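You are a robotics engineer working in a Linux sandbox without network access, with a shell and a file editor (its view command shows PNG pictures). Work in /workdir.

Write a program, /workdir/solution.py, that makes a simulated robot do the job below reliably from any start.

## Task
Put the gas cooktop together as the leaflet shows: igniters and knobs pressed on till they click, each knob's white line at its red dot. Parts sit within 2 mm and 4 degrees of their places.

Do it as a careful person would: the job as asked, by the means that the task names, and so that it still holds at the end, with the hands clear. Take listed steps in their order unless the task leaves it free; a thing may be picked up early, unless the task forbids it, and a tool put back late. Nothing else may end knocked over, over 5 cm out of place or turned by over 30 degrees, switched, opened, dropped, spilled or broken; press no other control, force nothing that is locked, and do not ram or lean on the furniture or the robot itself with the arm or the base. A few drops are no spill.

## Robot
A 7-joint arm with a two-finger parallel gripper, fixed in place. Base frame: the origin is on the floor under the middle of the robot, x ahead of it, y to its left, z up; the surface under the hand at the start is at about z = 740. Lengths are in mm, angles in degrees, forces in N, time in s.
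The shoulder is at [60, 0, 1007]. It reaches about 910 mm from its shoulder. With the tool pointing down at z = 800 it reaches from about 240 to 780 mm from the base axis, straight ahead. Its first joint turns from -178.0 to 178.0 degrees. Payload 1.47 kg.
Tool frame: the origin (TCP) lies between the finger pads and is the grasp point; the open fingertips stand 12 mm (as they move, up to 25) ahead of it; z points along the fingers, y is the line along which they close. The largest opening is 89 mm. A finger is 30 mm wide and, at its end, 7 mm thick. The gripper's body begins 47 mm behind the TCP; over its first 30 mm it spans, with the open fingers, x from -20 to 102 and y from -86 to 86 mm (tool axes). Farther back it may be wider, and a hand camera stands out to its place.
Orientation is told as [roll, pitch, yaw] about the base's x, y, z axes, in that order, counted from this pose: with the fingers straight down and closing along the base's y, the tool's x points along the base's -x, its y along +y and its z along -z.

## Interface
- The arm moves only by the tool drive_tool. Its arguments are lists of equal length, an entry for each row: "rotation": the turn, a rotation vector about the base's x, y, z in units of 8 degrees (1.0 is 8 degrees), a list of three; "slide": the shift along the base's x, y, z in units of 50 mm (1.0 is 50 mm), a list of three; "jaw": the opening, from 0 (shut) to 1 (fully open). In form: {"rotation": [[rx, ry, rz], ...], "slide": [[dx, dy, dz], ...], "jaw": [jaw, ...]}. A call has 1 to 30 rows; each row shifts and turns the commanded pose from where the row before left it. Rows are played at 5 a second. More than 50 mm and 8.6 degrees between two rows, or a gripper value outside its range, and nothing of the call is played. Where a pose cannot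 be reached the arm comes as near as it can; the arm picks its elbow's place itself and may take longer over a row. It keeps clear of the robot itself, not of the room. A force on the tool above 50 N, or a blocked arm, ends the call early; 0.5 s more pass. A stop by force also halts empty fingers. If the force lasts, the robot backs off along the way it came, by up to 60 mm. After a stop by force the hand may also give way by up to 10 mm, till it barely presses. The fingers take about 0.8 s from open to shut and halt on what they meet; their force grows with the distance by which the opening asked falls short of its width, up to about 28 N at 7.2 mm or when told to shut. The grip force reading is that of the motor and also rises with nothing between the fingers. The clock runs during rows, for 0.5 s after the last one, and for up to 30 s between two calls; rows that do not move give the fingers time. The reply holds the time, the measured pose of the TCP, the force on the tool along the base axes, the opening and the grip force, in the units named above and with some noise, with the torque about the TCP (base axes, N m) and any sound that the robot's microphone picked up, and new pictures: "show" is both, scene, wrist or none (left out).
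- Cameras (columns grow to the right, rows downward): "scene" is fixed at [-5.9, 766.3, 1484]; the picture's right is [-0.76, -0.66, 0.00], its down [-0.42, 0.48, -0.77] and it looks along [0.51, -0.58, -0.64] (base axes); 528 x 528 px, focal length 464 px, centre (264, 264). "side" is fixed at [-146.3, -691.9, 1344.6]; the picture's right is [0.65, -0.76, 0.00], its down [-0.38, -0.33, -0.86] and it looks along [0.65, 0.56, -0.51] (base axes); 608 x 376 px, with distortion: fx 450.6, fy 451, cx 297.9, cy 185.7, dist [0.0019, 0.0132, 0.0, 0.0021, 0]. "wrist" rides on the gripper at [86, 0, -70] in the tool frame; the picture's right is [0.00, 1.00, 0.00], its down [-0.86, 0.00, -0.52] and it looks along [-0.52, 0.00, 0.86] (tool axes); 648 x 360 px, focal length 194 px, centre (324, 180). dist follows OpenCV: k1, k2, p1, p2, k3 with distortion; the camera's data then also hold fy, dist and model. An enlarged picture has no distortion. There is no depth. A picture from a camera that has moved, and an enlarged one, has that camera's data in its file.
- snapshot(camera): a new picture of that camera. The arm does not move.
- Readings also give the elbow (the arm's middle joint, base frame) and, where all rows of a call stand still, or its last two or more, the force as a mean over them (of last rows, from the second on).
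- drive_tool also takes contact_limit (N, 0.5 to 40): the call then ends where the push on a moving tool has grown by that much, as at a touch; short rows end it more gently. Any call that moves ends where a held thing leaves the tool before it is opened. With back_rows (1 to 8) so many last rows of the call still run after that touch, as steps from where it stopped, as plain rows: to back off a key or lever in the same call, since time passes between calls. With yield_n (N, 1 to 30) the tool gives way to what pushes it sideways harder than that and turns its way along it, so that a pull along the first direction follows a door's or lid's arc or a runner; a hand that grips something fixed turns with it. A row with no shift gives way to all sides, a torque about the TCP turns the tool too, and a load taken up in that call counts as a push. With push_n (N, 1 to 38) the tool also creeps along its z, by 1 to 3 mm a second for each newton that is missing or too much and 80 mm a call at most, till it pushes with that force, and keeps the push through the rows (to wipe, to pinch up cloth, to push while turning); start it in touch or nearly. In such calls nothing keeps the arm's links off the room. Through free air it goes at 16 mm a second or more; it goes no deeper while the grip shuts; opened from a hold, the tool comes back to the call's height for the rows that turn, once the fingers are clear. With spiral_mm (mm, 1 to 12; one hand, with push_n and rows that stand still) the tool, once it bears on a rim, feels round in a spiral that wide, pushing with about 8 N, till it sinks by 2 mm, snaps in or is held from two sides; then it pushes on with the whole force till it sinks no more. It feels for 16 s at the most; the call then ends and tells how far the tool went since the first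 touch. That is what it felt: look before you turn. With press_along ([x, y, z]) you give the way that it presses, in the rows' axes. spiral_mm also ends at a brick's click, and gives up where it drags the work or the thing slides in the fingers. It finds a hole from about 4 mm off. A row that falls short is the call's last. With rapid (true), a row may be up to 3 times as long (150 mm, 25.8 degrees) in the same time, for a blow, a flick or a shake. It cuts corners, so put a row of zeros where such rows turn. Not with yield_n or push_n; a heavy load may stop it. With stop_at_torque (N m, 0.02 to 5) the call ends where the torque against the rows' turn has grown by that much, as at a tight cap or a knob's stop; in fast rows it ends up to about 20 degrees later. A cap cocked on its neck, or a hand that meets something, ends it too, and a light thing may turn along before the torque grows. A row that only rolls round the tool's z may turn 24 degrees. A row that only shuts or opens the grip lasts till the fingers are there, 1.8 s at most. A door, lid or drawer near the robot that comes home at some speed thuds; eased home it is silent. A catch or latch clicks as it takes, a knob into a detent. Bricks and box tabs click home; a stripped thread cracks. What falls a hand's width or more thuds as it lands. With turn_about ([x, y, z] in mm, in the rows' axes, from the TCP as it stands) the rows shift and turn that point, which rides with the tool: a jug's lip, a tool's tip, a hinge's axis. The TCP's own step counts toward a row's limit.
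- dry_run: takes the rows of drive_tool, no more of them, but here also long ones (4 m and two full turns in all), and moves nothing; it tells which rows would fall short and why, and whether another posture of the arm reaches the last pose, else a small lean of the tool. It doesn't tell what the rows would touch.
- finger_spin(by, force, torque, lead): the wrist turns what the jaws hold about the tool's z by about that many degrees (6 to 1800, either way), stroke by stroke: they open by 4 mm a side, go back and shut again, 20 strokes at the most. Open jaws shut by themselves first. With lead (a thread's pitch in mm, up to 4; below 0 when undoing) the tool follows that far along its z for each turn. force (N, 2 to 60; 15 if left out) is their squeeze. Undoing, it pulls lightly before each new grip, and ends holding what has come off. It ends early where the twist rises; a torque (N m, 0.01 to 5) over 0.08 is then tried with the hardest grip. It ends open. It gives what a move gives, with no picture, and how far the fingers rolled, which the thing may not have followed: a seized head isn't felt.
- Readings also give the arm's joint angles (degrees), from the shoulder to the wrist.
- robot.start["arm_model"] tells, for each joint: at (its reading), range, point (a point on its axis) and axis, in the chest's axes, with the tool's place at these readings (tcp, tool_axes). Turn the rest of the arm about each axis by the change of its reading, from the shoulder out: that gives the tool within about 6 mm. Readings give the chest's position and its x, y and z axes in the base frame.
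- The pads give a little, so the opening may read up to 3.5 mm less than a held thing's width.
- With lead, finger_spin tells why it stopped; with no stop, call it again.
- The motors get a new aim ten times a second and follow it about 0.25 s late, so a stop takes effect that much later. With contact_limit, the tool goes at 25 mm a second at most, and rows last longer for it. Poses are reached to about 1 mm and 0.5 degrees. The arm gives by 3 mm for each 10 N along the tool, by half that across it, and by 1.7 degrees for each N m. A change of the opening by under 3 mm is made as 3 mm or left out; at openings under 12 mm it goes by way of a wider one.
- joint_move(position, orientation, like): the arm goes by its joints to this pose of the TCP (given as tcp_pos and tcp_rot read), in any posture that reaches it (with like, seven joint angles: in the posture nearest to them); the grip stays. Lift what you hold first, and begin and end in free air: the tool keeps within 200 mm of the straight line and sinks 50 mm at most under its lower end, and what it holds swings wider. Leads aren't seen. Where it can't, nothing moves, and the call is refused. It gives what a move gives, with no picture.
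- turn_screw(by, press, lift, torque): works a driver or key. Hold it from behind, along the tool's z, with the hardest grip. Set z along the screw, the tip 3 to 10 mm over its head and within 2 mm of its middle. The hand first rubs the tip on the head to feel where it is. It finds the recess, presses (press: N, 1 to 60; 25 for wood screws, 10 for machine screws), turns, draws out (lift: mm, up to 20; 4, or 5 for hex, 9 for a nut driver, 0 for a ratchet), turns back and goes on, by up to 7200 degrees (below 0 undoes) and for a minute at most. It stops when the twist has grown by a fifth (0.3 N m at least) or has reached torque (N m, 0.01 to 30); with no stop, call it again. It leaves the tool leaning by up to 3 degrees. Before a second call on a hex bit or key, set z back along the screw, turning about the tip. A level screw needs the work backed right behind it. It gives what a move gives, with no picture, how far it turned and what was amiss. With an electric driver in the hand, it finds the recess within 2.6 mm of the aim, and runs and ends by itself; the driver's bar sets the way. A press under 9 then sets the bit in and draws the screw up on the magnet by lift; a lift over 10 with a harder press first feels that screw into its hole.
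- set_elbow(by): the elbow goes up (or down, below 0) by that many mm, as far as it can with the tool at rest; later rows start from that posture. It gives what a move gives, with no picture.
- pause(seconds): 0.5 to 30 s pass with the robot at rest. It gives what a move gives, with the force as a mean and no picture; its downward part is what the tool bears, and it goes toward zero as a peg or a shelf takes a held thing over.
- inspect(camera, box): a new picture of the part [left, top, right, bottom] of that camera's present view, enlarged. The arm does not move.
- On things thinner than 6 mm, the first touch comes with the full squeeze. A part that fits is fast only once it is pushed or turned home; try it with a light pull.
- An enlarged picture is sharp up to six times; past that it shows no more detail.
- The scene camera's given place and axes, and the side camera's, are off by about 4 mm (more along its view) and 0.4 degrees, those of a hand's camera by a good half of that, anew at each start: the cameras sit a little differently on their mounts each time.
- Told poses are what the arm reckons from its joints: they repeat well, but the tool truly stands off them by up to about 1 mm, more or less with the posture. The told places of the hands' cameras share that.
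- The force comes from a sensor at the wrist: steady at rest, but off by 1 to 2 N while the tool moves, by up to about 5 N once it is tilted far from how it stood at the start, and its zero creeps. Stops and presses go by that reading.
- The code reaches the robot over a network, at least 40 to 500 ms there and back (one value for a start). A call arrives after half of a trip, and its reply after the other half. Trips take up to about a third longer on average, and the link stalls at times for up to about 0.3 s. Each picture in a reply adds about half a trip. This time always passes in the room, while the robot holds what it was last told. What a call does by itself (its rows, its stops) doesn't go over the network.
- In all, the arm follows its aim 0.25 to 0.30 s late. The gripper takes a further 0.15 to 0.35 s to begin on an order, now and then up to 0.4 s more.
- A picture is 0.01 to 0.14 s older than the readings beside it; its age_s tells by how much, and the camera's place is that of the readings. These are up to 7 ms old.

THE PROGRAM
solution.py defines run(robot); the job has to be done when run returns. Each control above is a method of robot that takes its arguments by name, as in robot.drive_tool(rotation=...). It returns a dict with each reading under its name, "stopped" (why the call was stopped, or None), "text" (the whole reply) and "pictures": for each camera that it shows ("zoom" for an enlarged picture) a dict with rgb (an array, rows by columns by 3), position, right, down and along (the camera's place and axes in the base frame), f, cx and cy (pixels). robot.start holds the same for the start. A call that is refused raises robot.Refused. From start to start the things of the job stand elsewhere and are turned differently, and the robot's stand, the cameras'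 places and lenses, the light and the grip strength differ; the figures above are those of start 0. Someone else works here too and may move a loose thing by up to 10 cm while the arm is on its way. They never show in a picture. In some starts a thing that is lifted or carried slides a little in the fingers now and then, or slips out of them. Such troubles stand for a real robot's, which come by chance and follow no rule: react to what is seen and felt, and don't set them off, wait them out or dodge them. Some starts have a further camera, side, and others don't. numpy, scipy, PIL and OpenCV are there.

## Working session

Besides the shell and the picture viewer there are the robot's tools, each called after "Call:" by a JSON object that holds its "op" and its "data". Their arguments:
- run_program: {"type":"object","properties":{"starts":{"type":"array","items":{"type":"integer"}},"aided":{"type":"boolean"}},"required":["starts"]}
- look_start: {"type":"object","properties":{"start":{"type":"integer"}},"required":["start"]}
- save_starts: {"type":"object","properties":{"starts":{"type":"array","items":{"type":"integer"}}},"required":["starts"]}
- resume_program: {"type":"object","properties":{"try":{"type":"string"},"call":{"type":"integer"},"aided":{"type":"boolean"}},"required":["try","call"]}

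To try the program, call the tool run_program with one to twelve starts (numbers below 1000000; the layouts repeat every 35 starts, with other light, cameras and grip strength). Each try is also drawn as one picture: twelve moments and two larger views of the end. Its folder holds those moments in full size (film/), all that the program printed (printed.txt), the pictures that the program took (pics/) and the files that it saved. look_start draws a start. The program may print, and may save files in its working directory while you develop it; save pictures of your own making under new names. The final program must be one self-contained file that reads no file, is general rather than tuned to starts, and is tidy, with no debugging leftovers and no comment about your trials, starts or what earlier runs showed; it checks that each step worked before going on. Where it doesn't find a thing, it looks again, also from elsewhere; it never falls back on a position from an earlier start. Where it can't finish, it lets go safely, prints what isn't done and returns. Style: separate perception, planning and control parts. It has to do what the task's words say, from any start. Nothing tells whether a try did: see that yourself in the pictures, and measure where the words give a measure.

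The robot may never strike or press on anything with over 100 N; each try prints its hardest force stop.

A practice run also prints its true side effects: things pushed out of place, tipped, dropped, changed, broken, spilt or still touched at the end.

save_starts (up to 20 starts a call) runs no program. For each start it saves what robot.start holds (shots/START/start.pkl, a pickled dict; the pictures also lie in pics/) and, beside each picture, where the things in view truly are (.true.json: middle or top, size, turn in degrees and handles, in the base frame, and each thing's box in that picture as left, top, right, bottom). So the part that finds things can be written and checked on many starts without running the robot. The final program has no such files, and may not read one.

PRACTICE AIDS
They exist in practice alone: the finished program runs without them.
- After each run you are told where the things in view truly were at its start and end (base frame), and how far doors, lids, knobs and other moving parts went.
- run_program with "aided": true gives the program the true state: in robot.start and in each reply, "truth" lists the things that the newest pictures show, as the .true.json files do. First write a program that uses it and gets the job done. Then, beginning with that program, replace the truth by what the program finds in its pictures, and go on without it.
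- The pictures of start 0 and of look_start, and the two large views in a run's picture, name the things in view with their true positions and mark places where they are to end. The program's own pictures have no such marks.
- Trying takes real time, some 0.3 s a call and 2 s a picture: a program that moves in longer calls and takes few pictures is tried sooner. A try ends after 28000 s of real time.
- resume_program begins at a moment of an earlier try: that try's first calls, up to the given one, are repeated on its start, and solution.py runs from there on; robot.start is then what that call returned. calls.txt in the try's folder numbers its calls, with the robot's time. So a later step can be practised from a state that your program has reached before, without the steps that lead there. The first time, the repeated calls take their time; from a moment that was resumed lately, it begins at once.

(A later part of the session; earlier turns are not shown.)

```bash
cd /workdir; ls; cat build.sh; wc -l src/*.py dev/*.py; cat src/10_geometry.py src/20_solids.py src/30_catalogue.py
```

```text
build.sh
dev
pics
runs
shots
solution.py
src
start0
#!/bin/bash
# usage: build.sh [final]
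cd /workdir
if [ "$1" = final ]; then cat src/*.py | grep -v '^ *#DBG ' > solution.py
else (cat src/*.py | sed 's/^\( *\)#DBG /\1/'; cat dev/dbg.py) > solution.py; fi
python -c "import ast;ast.parse(open('solution.py').read())"
    93 src/10_geometry.py
   192 src/20_solids.py
   141 src/30_catalogue.py
   116 src/40_view.py
    55 src/42_fit.py
   123 src/44_cooktop.py
   246 src/46_parts.py
    58 src/50_kinematics.py
   182 src/52_planning.py
   122 src/60_arm.py
   269 src/70_job.py
  1597 dev/_sol.py
    33 dev/common.py
    21 dev/d1.py
     9 dev/d2.py
    14 dev/d3.py
    38 dev/d4.py
    18 dev/d5.py
    15 dev/data.py
    31 dev/dbg.py
    30 dev/e1.py
    32 dev/e2.py
    40 dev/e3.py
    27 dev/e4.py
    54 dev/e5.py
     7 dev/g1.py
    16 dev/g2.py
    35 dev/g3.py
    35 dev/g4.py
    45 dev/g5.py
     8 dev/g6.py
    65 dev/g7.py
    69 dev/g8.py
    14 dev/g9.py
    18 dev/h1.py
    13 dev/hdr.py
    23 dev/kin.py
    41 dev/lib0.py
     7 dev/load.py
    36 dev/p1.py
    74 dev/t.py
    54 dev/x1.py
    15 dev/x2.py
  4131 total
import functools
import itertools
import math
from dataclasses import dataclass, field

import cv2
import numpy as np
from scipy import ndimage, optimize
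from scipy.spatial.transform import Rotation


# ----------------------------------------------------------------------------
# Geometry (mm and degrees; a pose is a 4 x 4 matrix)
# ----------------------------------------------------------------------------

UP = np.array([0.0, 0.0, 1.0])
FINGERS_DOWN = np.diag([-1.0, 1.0, -1.0])


def unit(v):
    return v / (np.linalg.norm(v, axis=-1, keepdims=True) + 1e-12)


def wrap(angle, period=360.0):
    return (angle + period / 2) % period - period / 2


def heading(v):
    return math.degrees(math.atan2(v[1], v[0]))


def towards(angle):
    return np.array([math.cos(math.radians(angle)), math.sin(math.radians(angle)), 0.0])


def turn(rotation_vector):
    return cv2.Rodrigues(np.radians(np.asarray(rotation_vector, float)))[0]


def turn_between(start, end):
    """The rotation vector that takes one orientation to another."""
    return Rotation.from_matrix(end @ start.T).as_rotvec(degrees=True)


def pose(position, rotation=np.eye(3)):
    matrix = np.eye(4)
    matrix[:3, :3], matrix[:3, 3] = rotation, position
    return matrix


def upright(position, yaw=0.0):
    return pose(position, turn(yaw * UP))


def shifted(frame, offset):
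    return pose(frame[:3, 3] + offset, frame[:3, :3])


def inverse(frame):
    return pose(-frame[:3, :3].T @ frame[:3, 3], frame[:3, :3].T)


def apply(frame, points):
    return np.asarray(points, float) @ frame[:3, :3].T + frame[:3, 3]


def yaw_of(frame):
    return heading(frame[:3, 0])


def lean_of(frame):
    return math.degrees(math.acos(np.clip(frame[2, 2], -1, 1)))


def flat_distance(a, b):
    return float(np.hypot(*(np.asarray(a)[:2] - np.asarray(b)[:2])))


def moved(frame, change, pivot=(0, 0, 0)):
    """A frame after a shift and a turn (six numbers, base axes) about a point of its own."""
    rotation = turn(change[3:]) @ frame[:3, :3]
    return pose(apply(frame, pivot) + change[:3] - rotation @ np.asarray(pivot, float), rotation)


def change_between(start, end):
    return np.r_[end[:3, 3] - start[:3, 3], turn_between(start[:3, :3], end[:3, :3])]


def hand_down(camera_side, lean=0.0):
    """Fingers down, the camera towards a heading; a positive lean raises the camera."""
    return turn((camera_side + 180) * UP) @ turn([0, lean, 0]) @ FINGERS_DOWN


# ----------------------------------------------------------------------------
# Solids: they tell how far a point is from them and which edges an eye would see
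# ----------------------------------------------------------------------------

NO_POINTS = np.zeros((0, 3))


def line_edge(start, end, step):
    start, end = np.asarray(start, float), np.asarray(end, float)
    count = max(2, round(np.linalg.norm(end - start) / step))
    points = start + np.outer((np.arange(count) + 0.5) / count, end - start)
    return points, np.tile(unit(end - start), (count, 1))


def circle_edge(radius, height, step):
    count = max(12, round(2 * math.pi * radius / step))
    angle = (np.arange(count) + 0.5) * 2 * math.pi / count
    cos, sin = np.cos(angle), np.sin(angle)
    return np.c_[radius * cos, radius * sin, np.full(count, height)], np.c_[-sin, cos, 0 * cos]


def joined(edges):
    return tuple(np.concatenate(column) for column in zip((NO_POINTS, NO_POINTS), *edges))


def ticks(low, high, spacing):
    return np.linspace(low, high, math.ceil(np.linalg.norm(np.subtract(high, low)) / spacing) + 1)


def grid(reach, step, first=(1, 0, 0), second=(0, 1, 0)):
    marks = np.arange(-round(reach / step), round(reach / step) + 1) * step
    return (marks[:, None, None] * np.array(first) + marks[:, None] * np.array(second)).reshape(-1, 3)


class Turned:
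    """A solid of revolution about z, given by the (radius, height) corners of its section.

    `gap` is the angle of a notch towards +x; the corners numbered in `smooth` show no edge.
    """

    CELL, BORDER = 0.1, 20.0

    def __init__(self, section, at=(0, 0, 0), gap=0.0, smooth=()):
        self.section = np.array(section, float)
        self.sides = list(zip(self.section, np.roll(self.section, -1, 0)))
        self.at, self.gap, self.smooth = np.array(at, float), gap, smooth
        self.distances = self._distance_table(tuple(section))

    @classmethod
    @functools.cache
    def _distance_table(cls, section):
        cells = np.round((np.array(section) + [0, cls.BORDER]) / cls.CELL).astype(np.int32)
        inside = np.zeros(cells.max(0)[::-1] + round(cls.BORDER / cls.CELL), np.uint8)
        cv2.fillPoly(inside, [cells], 1)
        depth, gap = (cv2.distanceTransform(mask, cv2.DIST_L2, 5) for mask in (inside, 1 - inside))
        return (gap - np.maximum(depth - 1, 0)) * cls.CELL

    def _in_gap(self, points):
        return np.abs(np.degrees(np.arctan2(points[..., 1], points[..., 0]))) < self.gap / 2

    def distance(self, points):
        points = points - self.at
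        rows, columns = self.distances.shape
        row = np.clip((points[..., 2] + self.BORDER) / self.CELL + 0.5, 0, rows - 1)
        column = np.minimum(np.hypot(points[..., 0], points[..., 1]) / self.CELL + 0.5, columns - 1)
        distance = self.distances[row.astype(int), column.astype(int)]
        return np.where(self._in_gap(points), np.maximum(distance, 0), distance) if self.gap else distance

    def skin(self, spacing):
        rings = [circle_edge(r, z, spacing) for a, b in self.sides for r, z in ticks(a, b, spacing)[:-1]]
        return joined(rings)[0] + self.at

    def edges(self, eye, step):
        eye = eye - self.at
        found = [circle_edge(r, z, step) for i, (r, z) in enumerate(self.section) if r > 0 and i not in self.smooth]
        for (r0, z0), (r1, z1) in self.sides:
            if r0 > 0 and z1 - z0 > max(2, abs(r1 - r0) * 1.2) and np.hypot(*eye[:2]) > r0:
                spread = math.degrees(math.acos(r0 / np.hypot(*eye[:2])))
                for way in (towards(heading(eye) - spread), towards(heading(eye) + spread)):
                    found.append(line_edge(r0 * way + z0 * UP, r1 * way + z1 * UP, step))
        points, tangents = joined(found)
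        if self.gap:
            keep = ~self._in_gap(points)
            inner, outer, top = self.section[:, 0].min(), *self.section.max(0)
            cuts = [line_edge(inner * way + top * UP, outer * way + top * UP, step / 2)
                    for way in (towards(-self.gap / 2), towards(self.gap / 2))]
            points, tangents = joined([(points[keep], tangents[keep])] + cuts)
        return points + self.at, tangents


class Box:
    """A box between two corners; of a rounded one only the outline shows."""

    def __init__(self, low, high, rounding=0.0, frame=np.eye(4)):
        self.half, self.rounding = np.abs(np.subtract(high, low)) / 2, rounding
        self.frame = frame @ pose(np.add(low, high) / 2)
        self.back = inverse(self.frame)

    def distance(self, points):
        over = np.abs(apply(self.back, points)) - self.half + self.rounding
        return np.linalg.norm(np.maximum(over, 0), axis=-1) + np.minimum(over.max(-1), 0) - self.rounding

    def skin(self, spacing):
        points = np.stack(np.meshgrid(*(ticks(-h, h, spacing) for h in self.half)), -1).reshape(-1, 3)
        return apply(self.frame, points[(np.abs(points) > self.half - 1e-6).any(1)])

    def edges(self, eye, step):
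        eye = apply(self.back, eye)
        core, found = self.half - self.rounding, []
        for axis, signs in itertools.product(range(3), itertools.product((-1, 1), repeat=2)):
            side = np.insert(np.array(signs, float), axis, 0)
            along = np.eye(3)[axis]
            start, end = side * core - along * core, side * core + along * core
            if self.rounding:
                normal = unit(np.cross(along, eye - side * core))
                normal *= np.sign(normal @ side)
                if (normal * side).min() < 0 or core[axis] < 1:
                    continue
                start, end = start + self.rounding * normal, end + self.rounding * normal
            elif (eye * side < self.half).all():
                continue
            found.append(line_edge(start, end, step))
        points, tangents = joined(found)
        return apply(self.frame, points), tangents @ self.frame[:3, :3].T


class Mark:
    """A painted polygon or disc: it has edges and no body."""

    def __init__(self, corners=None, at=(0, 0, 0), radius=0.0):
        self.corners, self.at, self.radius = corners, np.array(at, float), radius

    def distance(self, points):
        return np.full(points.shape[:-1], np.inf)

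    def skin(self, spacing):
        return NO_POINTS

    def edges(self, eye, step):
        if self.corners is None:
            points, tangents = circle_edge(self.radius, 0, step)
        else:
            ends = zip(self.corners, self.corners[1:] + self.corners[:1])
            points, tangents = joined([line_edge((*a, 0), (*b, 0), step / 2) for a, b in ends])
        return points + self.at, tangents


class Shape:
    """A rigid thing made of solids. `step` spaces its edge points and `spacing` the points of its skin."""

    MARCH = np.r_[np.arange(0.3, 3, 0.3), np.arange(3, 12, 0.75), np.arange(12, 60, 2)]

    def __init__(self, solids, step=1.0, spacing=4.0):
        self.solids, self.step = solids, step
        self.skins = [solid.skin(spacing) for solid in solids]
        self.skin = np.concatenate(self.skins)
        self.bounds = [(solid, skin.min(0) - 1, skin.max(0) + 1)
                       for solid, skin in zip(solids, self.skins) if len(skin)]
        self.middle = (self.skin.min(0) + self.skin.max(0)) / 2
        self.radius = np.linalg.norm(self.skin - self.middle, axis=1).max()
        self._seen_from = None, None

    def distance(self, points, cap=20.0):
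        """How far each point is from the shape (below zero inside it), up to `cap`."""
        distance = np.full(len(points), cap)
        for solid, low, high in self.bounds:
            near = ((points > low - cap) & (points < high + cap)).all(1)
            if near.any():
                distance[near] = np.minimum(distance[near], solid.distance(points[near]))
        return distance

    def hides(self, points, eye):
        rays = unit(eye - points)
        ends = points + self.MARCH[-1] * rays
        hidden = np.zeros(len(points), bool)
        for solid, low, high in self.bounds:
            near = ~hidden & ((np.maximum(points, ends) > low) & (np.minimum(points, ends) < high)).all(1)
            if near.any():
                steps = points[near, None] + self.MARCH[:, None] * rays[near, None]
                hidden[near] = (solid.distance(steps) < -0.05).any(1)
        return hidden

    def edges(self, eye):
        last_eye, last_edges = self._seen_from
        if last_eye is not None and np.linalg.norm(eye - last_eye) < 0.01 * np.linalg.norm(eye):
            return last_edges
        points, tangents = joined([solid.edges(eye, self.step) for solid in self.solids])
        seen = ~self.hides(points, eye)
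        self._seen_from = eye, (points[seen], tangents[seen])
        return points[seen], tangents[seen]


# ----------------------------------------------------------------------------
# The product and the hand
# ----------------------------------------------------------------------------
# The cooktop's frame lies in the middle of its top, with x towards its back
# (where the red dots and the igniters are) and y towards the large burner.

BENCH_HEIGHT_GUESS = 740.0
COOKTOP_HEIGHT = 40.0
BURNERS = {"large": np.array([0.0, 150.0, 0.0]), "small": np.array([0.0, -40.0, 0.0])}
SOCKETS = {"large": BURNERS["large"] + [40, 0, 0], "small": BURNERS["small"] + [34, 0, 0]}
STEMS = {"back": np.array([60.0, -195.0, 0.0]), "front": np.array([-60.0, -195.0, 0.0])}
CORNERS = [np.array([x, y, 0.0]) for x in (-76.5, 76.5) for y in (-76.5, 76.5)]
CUPS = [burner + corner for burner in BURNERS.values() for corner in CORNERS]
DOTS = [stem + [34, 0, 0] for stem in STEMS.values()]
FREE_SPOTS = [np.array([x, 55.0, 0.0]) for x in (-35, 35)]

PLATE = Shape([Box((-145, -250, -COOKTOP_HEIGHT), (145, 250, 0))], 4, 8)
FITTINGS = Shape(
    [Turned([(5.9, 0), (9.5, 0), (9.5, 4.4), (8.4, 5.2), (5.9, 2.5)], at) for at in CUPS]
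    + [Turned([(11, 0), (16, 0), (16, 8.7), (14.8, 10), (11, 10)], at) for at in BURNERS.values()]
    + [Turned([(2.75, 0), (5, 0), (5, 7.5), (4.5, 8), (4, 8), (2.75, 6.4)], at) for at in SOCKETS.values()]
    + [Turned([(0, 0), (3, 0), (3, 20), (1.9, 21), (0, 21)], at) for at in STEMS.values()]
    + [Mark(at=at, radius=3.5) for at in DOTS])
LEAFLET = Shape([Box((0, -250, 0), (10, 250, 340), frame=pose((148, 0, -COOKTOP_HEIGHT), turn([0, 15, 0])))], 4, 8)


def burner_base(hub, flange):
    return Shape([
        Turned([(17.6, 0), (hub, 0), (hub, 17.5), (hub - 0.5, 18), (17.6, 18), (16.6, 17), (16.6, 1)], smooth=(1,)),
        Turned([(hub, 0), (hub + 4, 0), (hub + 4, 3.7), (hub, 3.7)], smooth=(0, 1, 2)),
        Turned([(hub + 4, 0), (flange, 0), (flange, 3.7), (hub + 4, 3.7)], gap=22.7, smooth=(0, 3))])


def burner_crown(rim):
    return Shape([Turned([(12, 0), (16, 0), (16, 6), (rim, 6), (rim, 17), (13.1, 17), (12, 15.9)])])


def burner_cap(rim):
    section = [(0, 0), (11.7, 0), (11.7, 6), (rim - 1, 6), (rim, 7), (rim, 11.3), (rim / 2, 13.3), (0, 14)]
    return Shape([Turned(section, smooth=(6,))])


def pan_support():
    solids = [Turned([(0, 0), (4.5, 0), (4.5, 30), (0, 30)], corner) for corner in CORNERS]
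    for side in (upright((0, 0, 0), yaw) for yaw in (0, 90, 180, 270)):
        solids += [Box((73.5, -76.5, 22), (79.5, 76.5, 30), frame=side),
                   Box((73.5, -3, 30), (79.5, 3, 46), frame=side),
                   Box((34, -3, 44), (79.5, 3, 52), frame=side)]
    return Shape(solids, 2.5)


def annulus(inner, outer, height):
    return joined([circle_edge(radius, height, 2) for radius in ticks(inner, outer, 3)])[0]


def notch_mark(hub, flange):
    return tuple(np.array([r * towards(a) + 3.7 * UP for r in ticks(hub + 10, flange - 2, 2) for a in angles])
                 for angles in ((-7, -3, 0, 3, 7), (-25, -22, -19, -16), (16, 19, 22, 25)))


@dataclass(eq=False)
class Kind:
    """A sort of thing. Its frame lies in the middle of its bottom, with z up as it is fitted."""

    name: str
    count: int
    shape: Shape
    colour: str
    face: np.ndarray        # points that show its colour from above
    rings: tuple = ()       # (radius, height) of the circles that show from above
    mark: tuple = ()        # points on the mark that tells its turn, and points on either side of that mark
    period: float = 0       # the turn after which it is the same again; zero if it is round
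    width: float = 0        # between the fingers
    grip_level: float = 0   # height of the fingertips over its bottom
    seat: float = 0         # height of its bottom over the plate, once fitted
    entry: float = 0        # height of its bottom over the plate as it first meets its place
    clicks: bool = False


IGNITER = Kind(
    "igniter", 2,
    Shape([Turned([(0, 0), (1.45, 0), (2.25, 0.8), (2.25, 7), (4.5, 7), (4.5, 23.9), (2.8, 26.3), (1, 26.3), (1, 29.3),
                   (0, 29.3)], smooth=(2, 5))], 0.5, 2),
    "white", ticks((0, 0, 10), (0, 0, 21), 1), width=9, grip_level=11, seat=1, entry=8, clicks=True)
CERAMIC_MIDDLE = 16.0
BASES = {size: Kind(f"{size} burner base", 1, burner_base(hub, flange), "metal", annulus(hub + 8, flange - 2, 3.7),
                    ((flange, 3), (hub, 18), (17.2, 18)), notch_mark(hub, flange), 360,
                    width=2 * hub, grip_level=6.5, seat=0, entry=30)
         for size, hub, flange in (("large", 29, 51), ("small", 23, 45))}
CROWNS = {size: Kind(f"{size} burner crown", 1, burner_crown(rim), "brass", annulus(15, rim - 5, 17),
                     ((rim, 17), (12.6, 17)), width=2 * rim, grip_level=7, seat=12, entry=24)
          for size, rim in (("large", 31.2), ("small", 25.2))}
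CAPS = {size: Kind(f"{size} burner cap", 1, burner_cap(rim), "black", annulus(3, rim - 3, 13), ((rim, 10),),
                   width=2 * rim, grip_level=6, seat=23, entry=29)
        for size, rim in (("large", 31), ("small", 25))}
SEAL = Kind(
    "knob seal", 2, Shape([Turned([(4.8, 0), (12, 0), (13, 1), (13, 8), (12, 9), (4.8, 9), (3.6, 7.8), (3.6, 1.2)])], 0.6),
    "red", annulus(6, 11, 9), ((12.6, 8), (4.2, 9)), width=26, grip_level=2, seat=0, entry=21)
COLLAR = Kind(
    "knob collar", 2, Shape([Turned([(13.7, 0), (26, 0), (26, 6.9), (23.5, 9.4), (13.7, 9.4)])]),
    "metal", annulus(15.5, 22, 9.4), ((26, 6), (13.7, 9.4)), width=52, grip_level=2, seat=0, entry=21)
KNOB = Kind(
    "burner knob", 2,
    Shape([Turned([(0, 0), (17.9, 0), (19, 1.1), (19, 12.9), (17.9, 14), (0, 14)]),
           Box((-18.1, -5.7, 8), (18.1, 5.7, 27), 2.4),
           Mark([(1.9, -1.3), (16.6, -1.3), (16.6, 1.3), (1.9, 1.3)], (0, 0, 27.1))], 0.8),
    "dark", annulus(8, 16, 14), ((18.7, 12), (18.7, 2)), tuple(ticks((3.5, y, 27), (15, y, 27), 1) for y in (0, -3, 3)),
    360, width=11.4, grip_level=15.5, seat=10, entry=21, clicks=True)
SQUARE = np.concatenate([ticks(CORNERS[a], CORNERS[b], 1.5) for a, b in ((0, 1), (1, 3), (3, 2), (2, 0))])
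SUPPORT = Kind("pan support", 2, pan_support(), "black", SQUARE + 28 * UP, period=90,
               width=6, grip_level=41, seat=0, entry=12)
HOLES = [np.array([x, 0, 18.5]) for x in (-22.6, 22.6)]
HOLDER = Kind("igniter holder", 1,
              Shape([Box((-45.3, -15.8, 0), (45.3, 15.8, 18.5))] + [Mark(at=at, radius=2.6) for at in HOLES], 1.5),
              "wood", grid(10, 2, (4, 0, 0)) + 18.5 * UP, period=180)
KINDS = [SUPPORT, *BASES.values(), *CROWNS.values(), *CAPS.values(), COLLAR, KNOB, SEAL, HOLDER, IGNITER]

WIDEST_OPENING = 89.0
PAD_HALF_WIDTH = 15.0


def fingertip(opening):
    """How far the fingertips stand ahead of the TCP; the fingers swing on 55 mm links."""
    return math.sqrt(55 ** 2 - (opening / 2 - 8.9) ** 2) - 30.04


@functools.cache
def hand_shape(opening):
    """The hand in the tool frame, at a whole number of mm of opening."""
    tip, half = fingertip(opening), opening / 2
    finger = [(PAD_HALF_WIDTH, 0, 7, tip - 40, tip), (9, 7, 14, tip - 45, tip - 8), (12, 1, 23, tip - 58, tip - 36),
              (9, 0, 38, -70, tip - 50), (9, 0, min(53, 86 - half), -85, tip - 58)]
    boxes = [Box((-x, side * (half + inner), back), (x, side * (half + outer), front))
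             for x, inner, outer, back, front in finger for side in (-1, 1)]
    boxes += [Box((-27, -50, -90), (27, 50, -47)), Box((-38, -52, -200), (38, 52, -90)),
              Box((-61, -18, -122), (-35, 18, -82)), Box((72, -46, -100), (106, 46, -63))]
    shape = Shape(boxes, spacing=10)
    shape.skin = np.concatenate([shape.skin] + [box.skin(3.5) for box in boxes[:4]])
    return shape
```

```bash
cd /workdir; cat src/40_view.py src/42_fit.py src/44_cooktop.py
```

```text
# ----------------------------------------------------------------------------
# Perception: pictures, and fitting shapes to the edges in them
# ----------------------------------------------------------------------------

def sample(image, pixels):
    """Bilinear values of an image at an array of (column, row) places."""
    flat = np.asarray(pixels, np.float32).reshape(-1, 2)
    width = 1024
    padded = np.zeros((max(1, -(-len(flat) // width)) * width, 2), np.float32)
    padded[:len(flat)] = flat
    values = cv2.remap(image, padded.reshape(-1, width, 2), None, cv2.INTER_LINEAR)
    return values.reshape(len(padded), -1)[:len(flat)].reshape(np.shape(pixels)[:-1] + image.shape[2:])


def slopes(image):
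    return cv2.Scharr(image, cv2.CV_32F, 1, 0) / 32, cv2.Scharr(image, cv2.CV_32F, 0, 1) / 32


class View:
    """A picture with its camera. `mount` is the camera's true pose in its told frame."""

    EDGE_HALF = 0.015

    def __init__(self, picture, mount=np.eye(4)):
        axes = np.array([picture["right"], picture["down"], picture["along"]], float).T
        self.told = pose(picture["position"], Rotation.from_matrix(axes).as_matrix())
        self.focal = float(picture["f"])
        self.centre = np.array([picture["cx"], picture["cy"]], float) - 0.5
        self.rgb = np.asarray(picture["rgb"], np.float32) / 255
        self.size = np.array(self.rgb.shape[1::-1])
        self.masked = np.zeros(self.rgb.shape[:2], np.float32)
        self.soft = cv2.GaussianBlur(np.sqrt(self.rgb + 0.02), (0, 0), 0.7)
        self.slopes = slopes(self.soft)
        self.remount(mount)

    def remount(self, mount):
        self.frame = self.told @ mount
        self.back = inverse(self.frame)
        self.eye = self.frame[:3, 3]

    def project(self, points):
        local = apply(self.back, points)
        return self.centre + self.focal * local[..., :2] / np.maximum(local[..., 2:], 1e-3)

    def pixel_size(self, points):
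        return np.abs(apply(self.back, points)[..., 2]) / self.focal

    def on_plane(self, pixels, height):
        rays = np.concatenate([(pixels - self.centre) / self.focal, np.ones(np.shape(pixels)[:-1] + (1,))], -1)
        rays = rays @ self.frame[:3, :3].T
        return self.eye + rays * ((height - self.eye[2]) / rays[..., 2:])

    def mask(self, shape, frame):
        """Leave out the part of the picture that a near thing covers."""
        for skin in shape.skins:
            points = apply(frame, skin)
            points = points[apply(self.back, points)[:, 2] > 20]
            if len(points) > 2:
                hull = cv2.convexHull(np.round(self.project(points)).astype(np.int32))
                cv2.fillConvexPoly(self.masked, hull, 1)
                cv2.polylines(self.masked, [hull], True, 1, round(self.focal / 40))

    def shows(self, pixels):
        inside = ((pixels > 2) & (pixels < self.size - 3)).all(-1)
        return inside & (sample(self.masked, np.clip(pixels, -9, 9999)) == 0)

    def colours(self, points):
        """The colours at those of the points that the picture shows."""
        pixels = self.project(points)
        return sample(self.rgb, pixels[self.shows(pixels)])

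    def edge_strength(self, pixels, normals):
        """How much the picture changes across, rather than along, an edge."""
        gx, gy = (sample(slope, pixels) for slope in self.slopes)
        nx, ny = normals[..., :1], normals[..., 1:]
        across = np.linalg.norm(gx * nx + gy * ny, axis=-1)
        along = np.linalg.norm(gy * nx - gx * ny, axis=-1)
        return np.maximum(across - along, 0)

    def edge_score(self, pixels, normals):
        strength = self.edge_strength(pixels, normals)
        return strength ** 2 / (strength ** 2 + self.EDGE_HALF ** 2)

    def crispness(self, pixels, normals):
        """Like edge_score, but a mere shading, which is as strong beside the edge, counts for nothing."""
        offsets = np.array([-3.5, -0.7, 0, 0.7, 3.5])
        strength = self.edge_strength(pixels[:, None] + offsets[:, None] * normals[:, None], normals[:, None])
        crest = np.maximum(strength[:, 1:4].max(1) - strength[:, [0, 4]].min(1), 0)
        return crest ** 2 / (crest ** 2 + (0.8 * self.EDGE_HALF) ** 2)

    def outline(self, shape, frame, in_front=()):
        """A shape's visible edge points (own frame), with their pixels and normals in the picture."""
        points, tangents = shape.edges(apply(inverse(frame), self.eye))
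        world = apply(frame, points)
        pixels = self.project(world)
        along = self.project(apply(frame, points + 0.1 * tangents)) - pixels
        seen = self.shows(pixels)
        for other, other_frame in in_front:
            back = inverse(other_frame)
            seen &= ~other.hides(apply(back, world), apply(back, self.eye))
        return points[seen], pixels[seen], unit(along[seen] @ [[0, 1], [-1, 0]])

    def nearest_edges(self, pixels, normals, reach):
        """For each pixel, the offset along its normal to the likeliest edge, and that edge's weight."""
        offsets = np.arange(-math.ceil(reach) - 1, math.ceil(reach) + 1.01, 0.5)
        strength = self.edge_strength(pixels[:, None] + offsets[:, None] * normals[:, None], normals[:, None])
        strength = ndimage.gaussian_filter1d(strength, 0.8, axis=1)
        before, here, after = strength[:, :-2], strength[:, 1:-1], strength[:, 2:]
        weight = here ** 2 / (here ** 2 + self.EDGE_HALF ** 2) * ((here >= before) & (here > after))
        best = (weight * np.exp(-(offsets[1:-1] / reach) ** 2)).argmax(1)
        pick = np.arange(len(pixels)), best
        bend = before[pick] - 2 * here[pick] + after[pick]
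        fine = np.clip(0.25 * (before[pick] - after[pick]) / np.minimum(bend, -1e-9), -0.25, 0.25)
        return offsets[1:-1][best] + fine, weight[pick]


def robust_step(rows, misses, weights, scale, prior):
    """Reweighted least squares for rows @ step = misses; `prior` holds each unknown near zero."""
    step = np.zeros(rows.shape[1])
    for _ in range(4):
        weight = weights / (1 + ((misses - rows @ step) / scale) ** 2)
        step = np.linalg.solve(rows.T @ (rows * weight[:, None]) + np.diag(prior), rows.T @ (weight * misses))
    return step


SLIDE, SLIDE_TURN, ANYWHERE = (0, 1), (0, 1, 5), (0, 1, 2, 3, 4, 5)


def edge_match(views, shape, frame, in_front=()):
    """The share of a shape's visible edges that the pictures confirm (0 to 1)."""
    scores = []
    for view in views:
        _, pixels, normals = view.outline(shape, frame, in_front)
        scores.append(view.crispness(pixels, normals))
    scores = np.concatenate(scores)
    return float(scores.sum() / (len(scores) + 5))


def best_shift(views, shape, frame, shifts, in_front=()):
    """The frame moved by that one of the shifts at which its edges show best."""
    total = np.zeros(len(shifts))
    for view in views:
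        points, _, normals = view.outline(shape, frame, in_front)
        every = max(1, len(points) // 200)
        pixels = view.project(apply(frame, points[::every]) + shifts[:, None])
        total += (view.edge_score(pixels, normals[::every]) * view.shows(pixels)).sum(1) * every
    return shifted(frame, shifts[total.argmax()])


def fit(views, shape, frame, free=SLIDE, reaches=(1.2, 0.8, 0.5, 0.4), in_front=(), axes=np.eye(3), pivot=(0, 0, 0)):
    """Draw a shape onto the nearest edges. `free` numbers the shifts and turns along `axes` that may change."""
    changes = np.kron(np.eye(2), axes.T)[list(free)]
    for reach in reaches:
        rows, misses, weights = [], [], []
        for view in views:
            points, pixels, normals = view.outline(shape, frame, in_front)
            if len(points) < 6:
                continue
            span = max(1.2, reach / float(np.median(view.pixel_size(apply(frame, points)))))
            offsets, weight = view.nearest_edges(pixels, normals, span)
            nudged = [view.project(apply(moved(frame, 0.01 * change, pivot), points)) for change in changes]
            rows.append(np.stack([((n - pixels) * normals).sum(1) * 100 for n in nudged], 1) / span)
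            misses.append(offsets / span)
            weights.append(weight)
        if not rows:
            break
        step = robust_step(*map(np.concatenate, (rows, misses, weights)), 0.35, np.full(len(changes), 0.3))
        frame = moved(frame, step @ changes, pivot)
    return frame


class Plan:
    """A level grid of the base frame: pictures are laid onto it as if seen from straight above."""

    def __init__(self, views, height, step, allowed=None):
        self.step = step
        self.frame = upright(views[0].eye * [1, 1, 0], yaw_of(views[0].frame))
        corners = [view.on_plane(view.size * [[0, 0], [0, 1], [1, 0], [1, 1]], height) for view in views]
        corners = np.clip(apply(inverse(self.frame), np.concatenate(corners)), -800, 800)
        xs, ys = (np.arange(low, high, step) for low, high in zip(corners.min(0)[:2], corners.max(0)[:2]))
        self.places = apply(self.frame, np.stack(np.meshgrid(xs, ys, [0.0]), -1)[:, :, 0])[..., :2]
        self.allowed = True if allowed is None else allowed(self.points(height))

    def cells(self, offsets):
        """Offsets of the base frame in (columns, rows)."""
        return (offsets @ self.frame[:3, :3])[..., :2] / self.step

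    def points(self, height):
        return np.dstack([self.places, np.full(self.places.shape[:2], height)])

    def lay(self, view, image, height):
        """An image of the view as it lies at a height, and where the view shows that plane."""
        pixels = np.clip(view.project(self.points(height)), -9, 9999)
        return sample(image, pixels), ndimage.binary_erosion(view.shows(pixels), iterations=2)

    def grain(self, view, height):
        """The edges at a height as complex numbers: up to 1 in size, with twice their normal's angle."""
        image, shown = self.lay(view, view.soft, height)
        gx, gy = slopes(image)
        grain = ((gx + 1j * gy) ** 2).sum(-1)
        return shown * grain / (np.abs(grain) + View.EDGE_HALF ** 2)

    def kernel(self, points, values):
        """A pattern of values at points around a middle, as a small image."""
        cells = np.round(self.cells(points)).astype(int)
        half = np.abs(cells).max() + 3
        kernel = np.zeros((2 * half + 1, 2 * half + 1), complex)
        columns, rows = (cells + half).T
        np.add.at(kernel, (rows, columns), values / len(points))
        return ndimage.gaussian_filter(kernel, 0.5)

    def match(self, grain, points, tangents):
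        """For each place, how much of a level outline around it shows as an edge (up to 1)."""
        kernel = self.kernel(points, -(unit(self.cells(tangents)) @ [1, 1j]) ** 2)
        return correlate(grain.real, kernel.real) + correlate(grain.imag, kernel.imag)

    def rings(self, view, radius, height):
        return self.match(self.grain(view, height), *circle_edge(radius, 0, self.step / 3))

    def peaks(self, scores, least, apart, count):
        """The (row, column) of the highest local maxima."""
        size = 2 * round(apart / self.step) + 1
        scores = scores * self.allowed
        cells = np.argwhere((scores >= least) & (scores == ndimage.maximum_filter(scores, size)))
        return [tuple(cell) for cell in cells[np.argsort(-scores[tuple(cells.T)])[:count]]]


def correlate(image, kernel):
    return cv2.filter2D(image.astype(np.float32), -1, kernel.astype(np.float32), borderType=cv2.BORDER_CONSTANT)


def find_cooktop(views, height):
    """The cooktop's frame from the pattern of its cups and posts, and how well that pattern shows."""
    plan = Plan(views, height, 1.5)
    cups, posts = (ndimage.maximum_filter(np.max([plan.rings(view, radius, height + z) for view in views], 0), 3)
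                   for radius, z in ((9.3, 3), (15.6, 8)))
    pattern = [(cups, at) for at in CUPS] + [(posts, at) for at in BURNERS.values()]
    middle = np.mean(CUPS, 0)
    best = -1.0, None, None
    for yaw in np.arange(0, 180, 1.0):
        total = np.zeros_like(cups)
        for scores, at in pattern:
            offset = np.round(plan.cells(turn(yaw * UP) @ (at - middle)))
            total += cv2.warpAffine(scores, np.c_[np.eye(2), -offset], scores.shape[::-1], flags=cv2.INTER_NEAREST)
        if total.max() > best[0]:
            best = total.max(), yaw, plan.places[np.unravel_index(total.argmax(), total.shape)]
    score, yaw, place = best
    frames = [upright([*place, height], yaw + half_turn) @ pose(-middle) for half_turn in (0, 180)]
    frames = [fit(views, FITTINGS, frame, SLIDE_TURN, (3, 2, 1.5)) for frame in frames]
    frame = max(frames, key=lambda f: edge_match(views, FITTINGS, f) + edge_match(views, PLATE, f))
    return frame, float(score) / len(pattern)


def calibrate(views, cooktop, roll_axis):
    """The camera's mount and the cooktop's frame, from views that differ by a roll of the wrist.

    Such views tell neither the camera's turn about `roll_axis` (camera axes), which is left as told,
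    nor its height from that of the cooktop, which must therefore be a felt one.
    """
    sightings = []
    for view in views:
        frame = best_shift([view], FITTINGS, cooktop, grid(7, 0.7))
        frame = fit([view], FITTINGS, frame, (0, 1, 2, 5), (2.5, 2, 1.5, 1))
        frame = fit([view], FITTINGS, frame, ANYWHERE, (1, 0.7, 0.5, 0.5))
        points, pixels, _ = view.outline(FITTINGS, frame)
        sightings.append((view, points[::10], pixels[::10]))

    def unpack(x):
        return moved(np.eye(4), x[:6]), moved(cooktop, np.insert(x[6:], 2, 0))

    def misses(x):
        mount, frame = unpack(x)
        found = [x[:3] / 10, x[3:6], x[8:10], [300 * x[3:6] @ roll_axis]]
        for view, points, pixels in sightings:
            view.remount(mount)
            found.append((view.project(apply(frame, points)) - pixels).ravel())
        return np.concatenate(found)

    solution = optimize.least_squares(misses, np.zeros(11))
    mount, frame = unpack(solution.x)
    return mount, upright(frame[:3, 3], yaw_of(frame)), float(np.sqrt(np.mean(misses(solution.x) ** 2)))


def refit_cooktop(views, cooktop, in_front):
    """The cooktop as near pictures show it, with how well it matches and how many of its edge points show."""
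    middle = views[0].on_plane(views[0].size / 2, cooktop[2, 3])
    pivot = apply(inverse(cooktop), middle)
    frame = best_shift(views, FITTINGS, cooktop, grid(5, 0.7), in_front)
    frame = fit(views, FITTINGS, frame, SLIDE_TURN, (2, 1.2), in_front, pivot=pivot)
    frame = fit(views, FITTINGS, frame, (0, 1, 2, 5), (0.8, 0.6, 0.5), in_front, pivot=pivot)
    shown = sum(len(view.outline(FITTINGS, frame, in_front)[0]) for view in views)
    return frame, edge_match(views, FITTINGS, frame, in_front), shown
```

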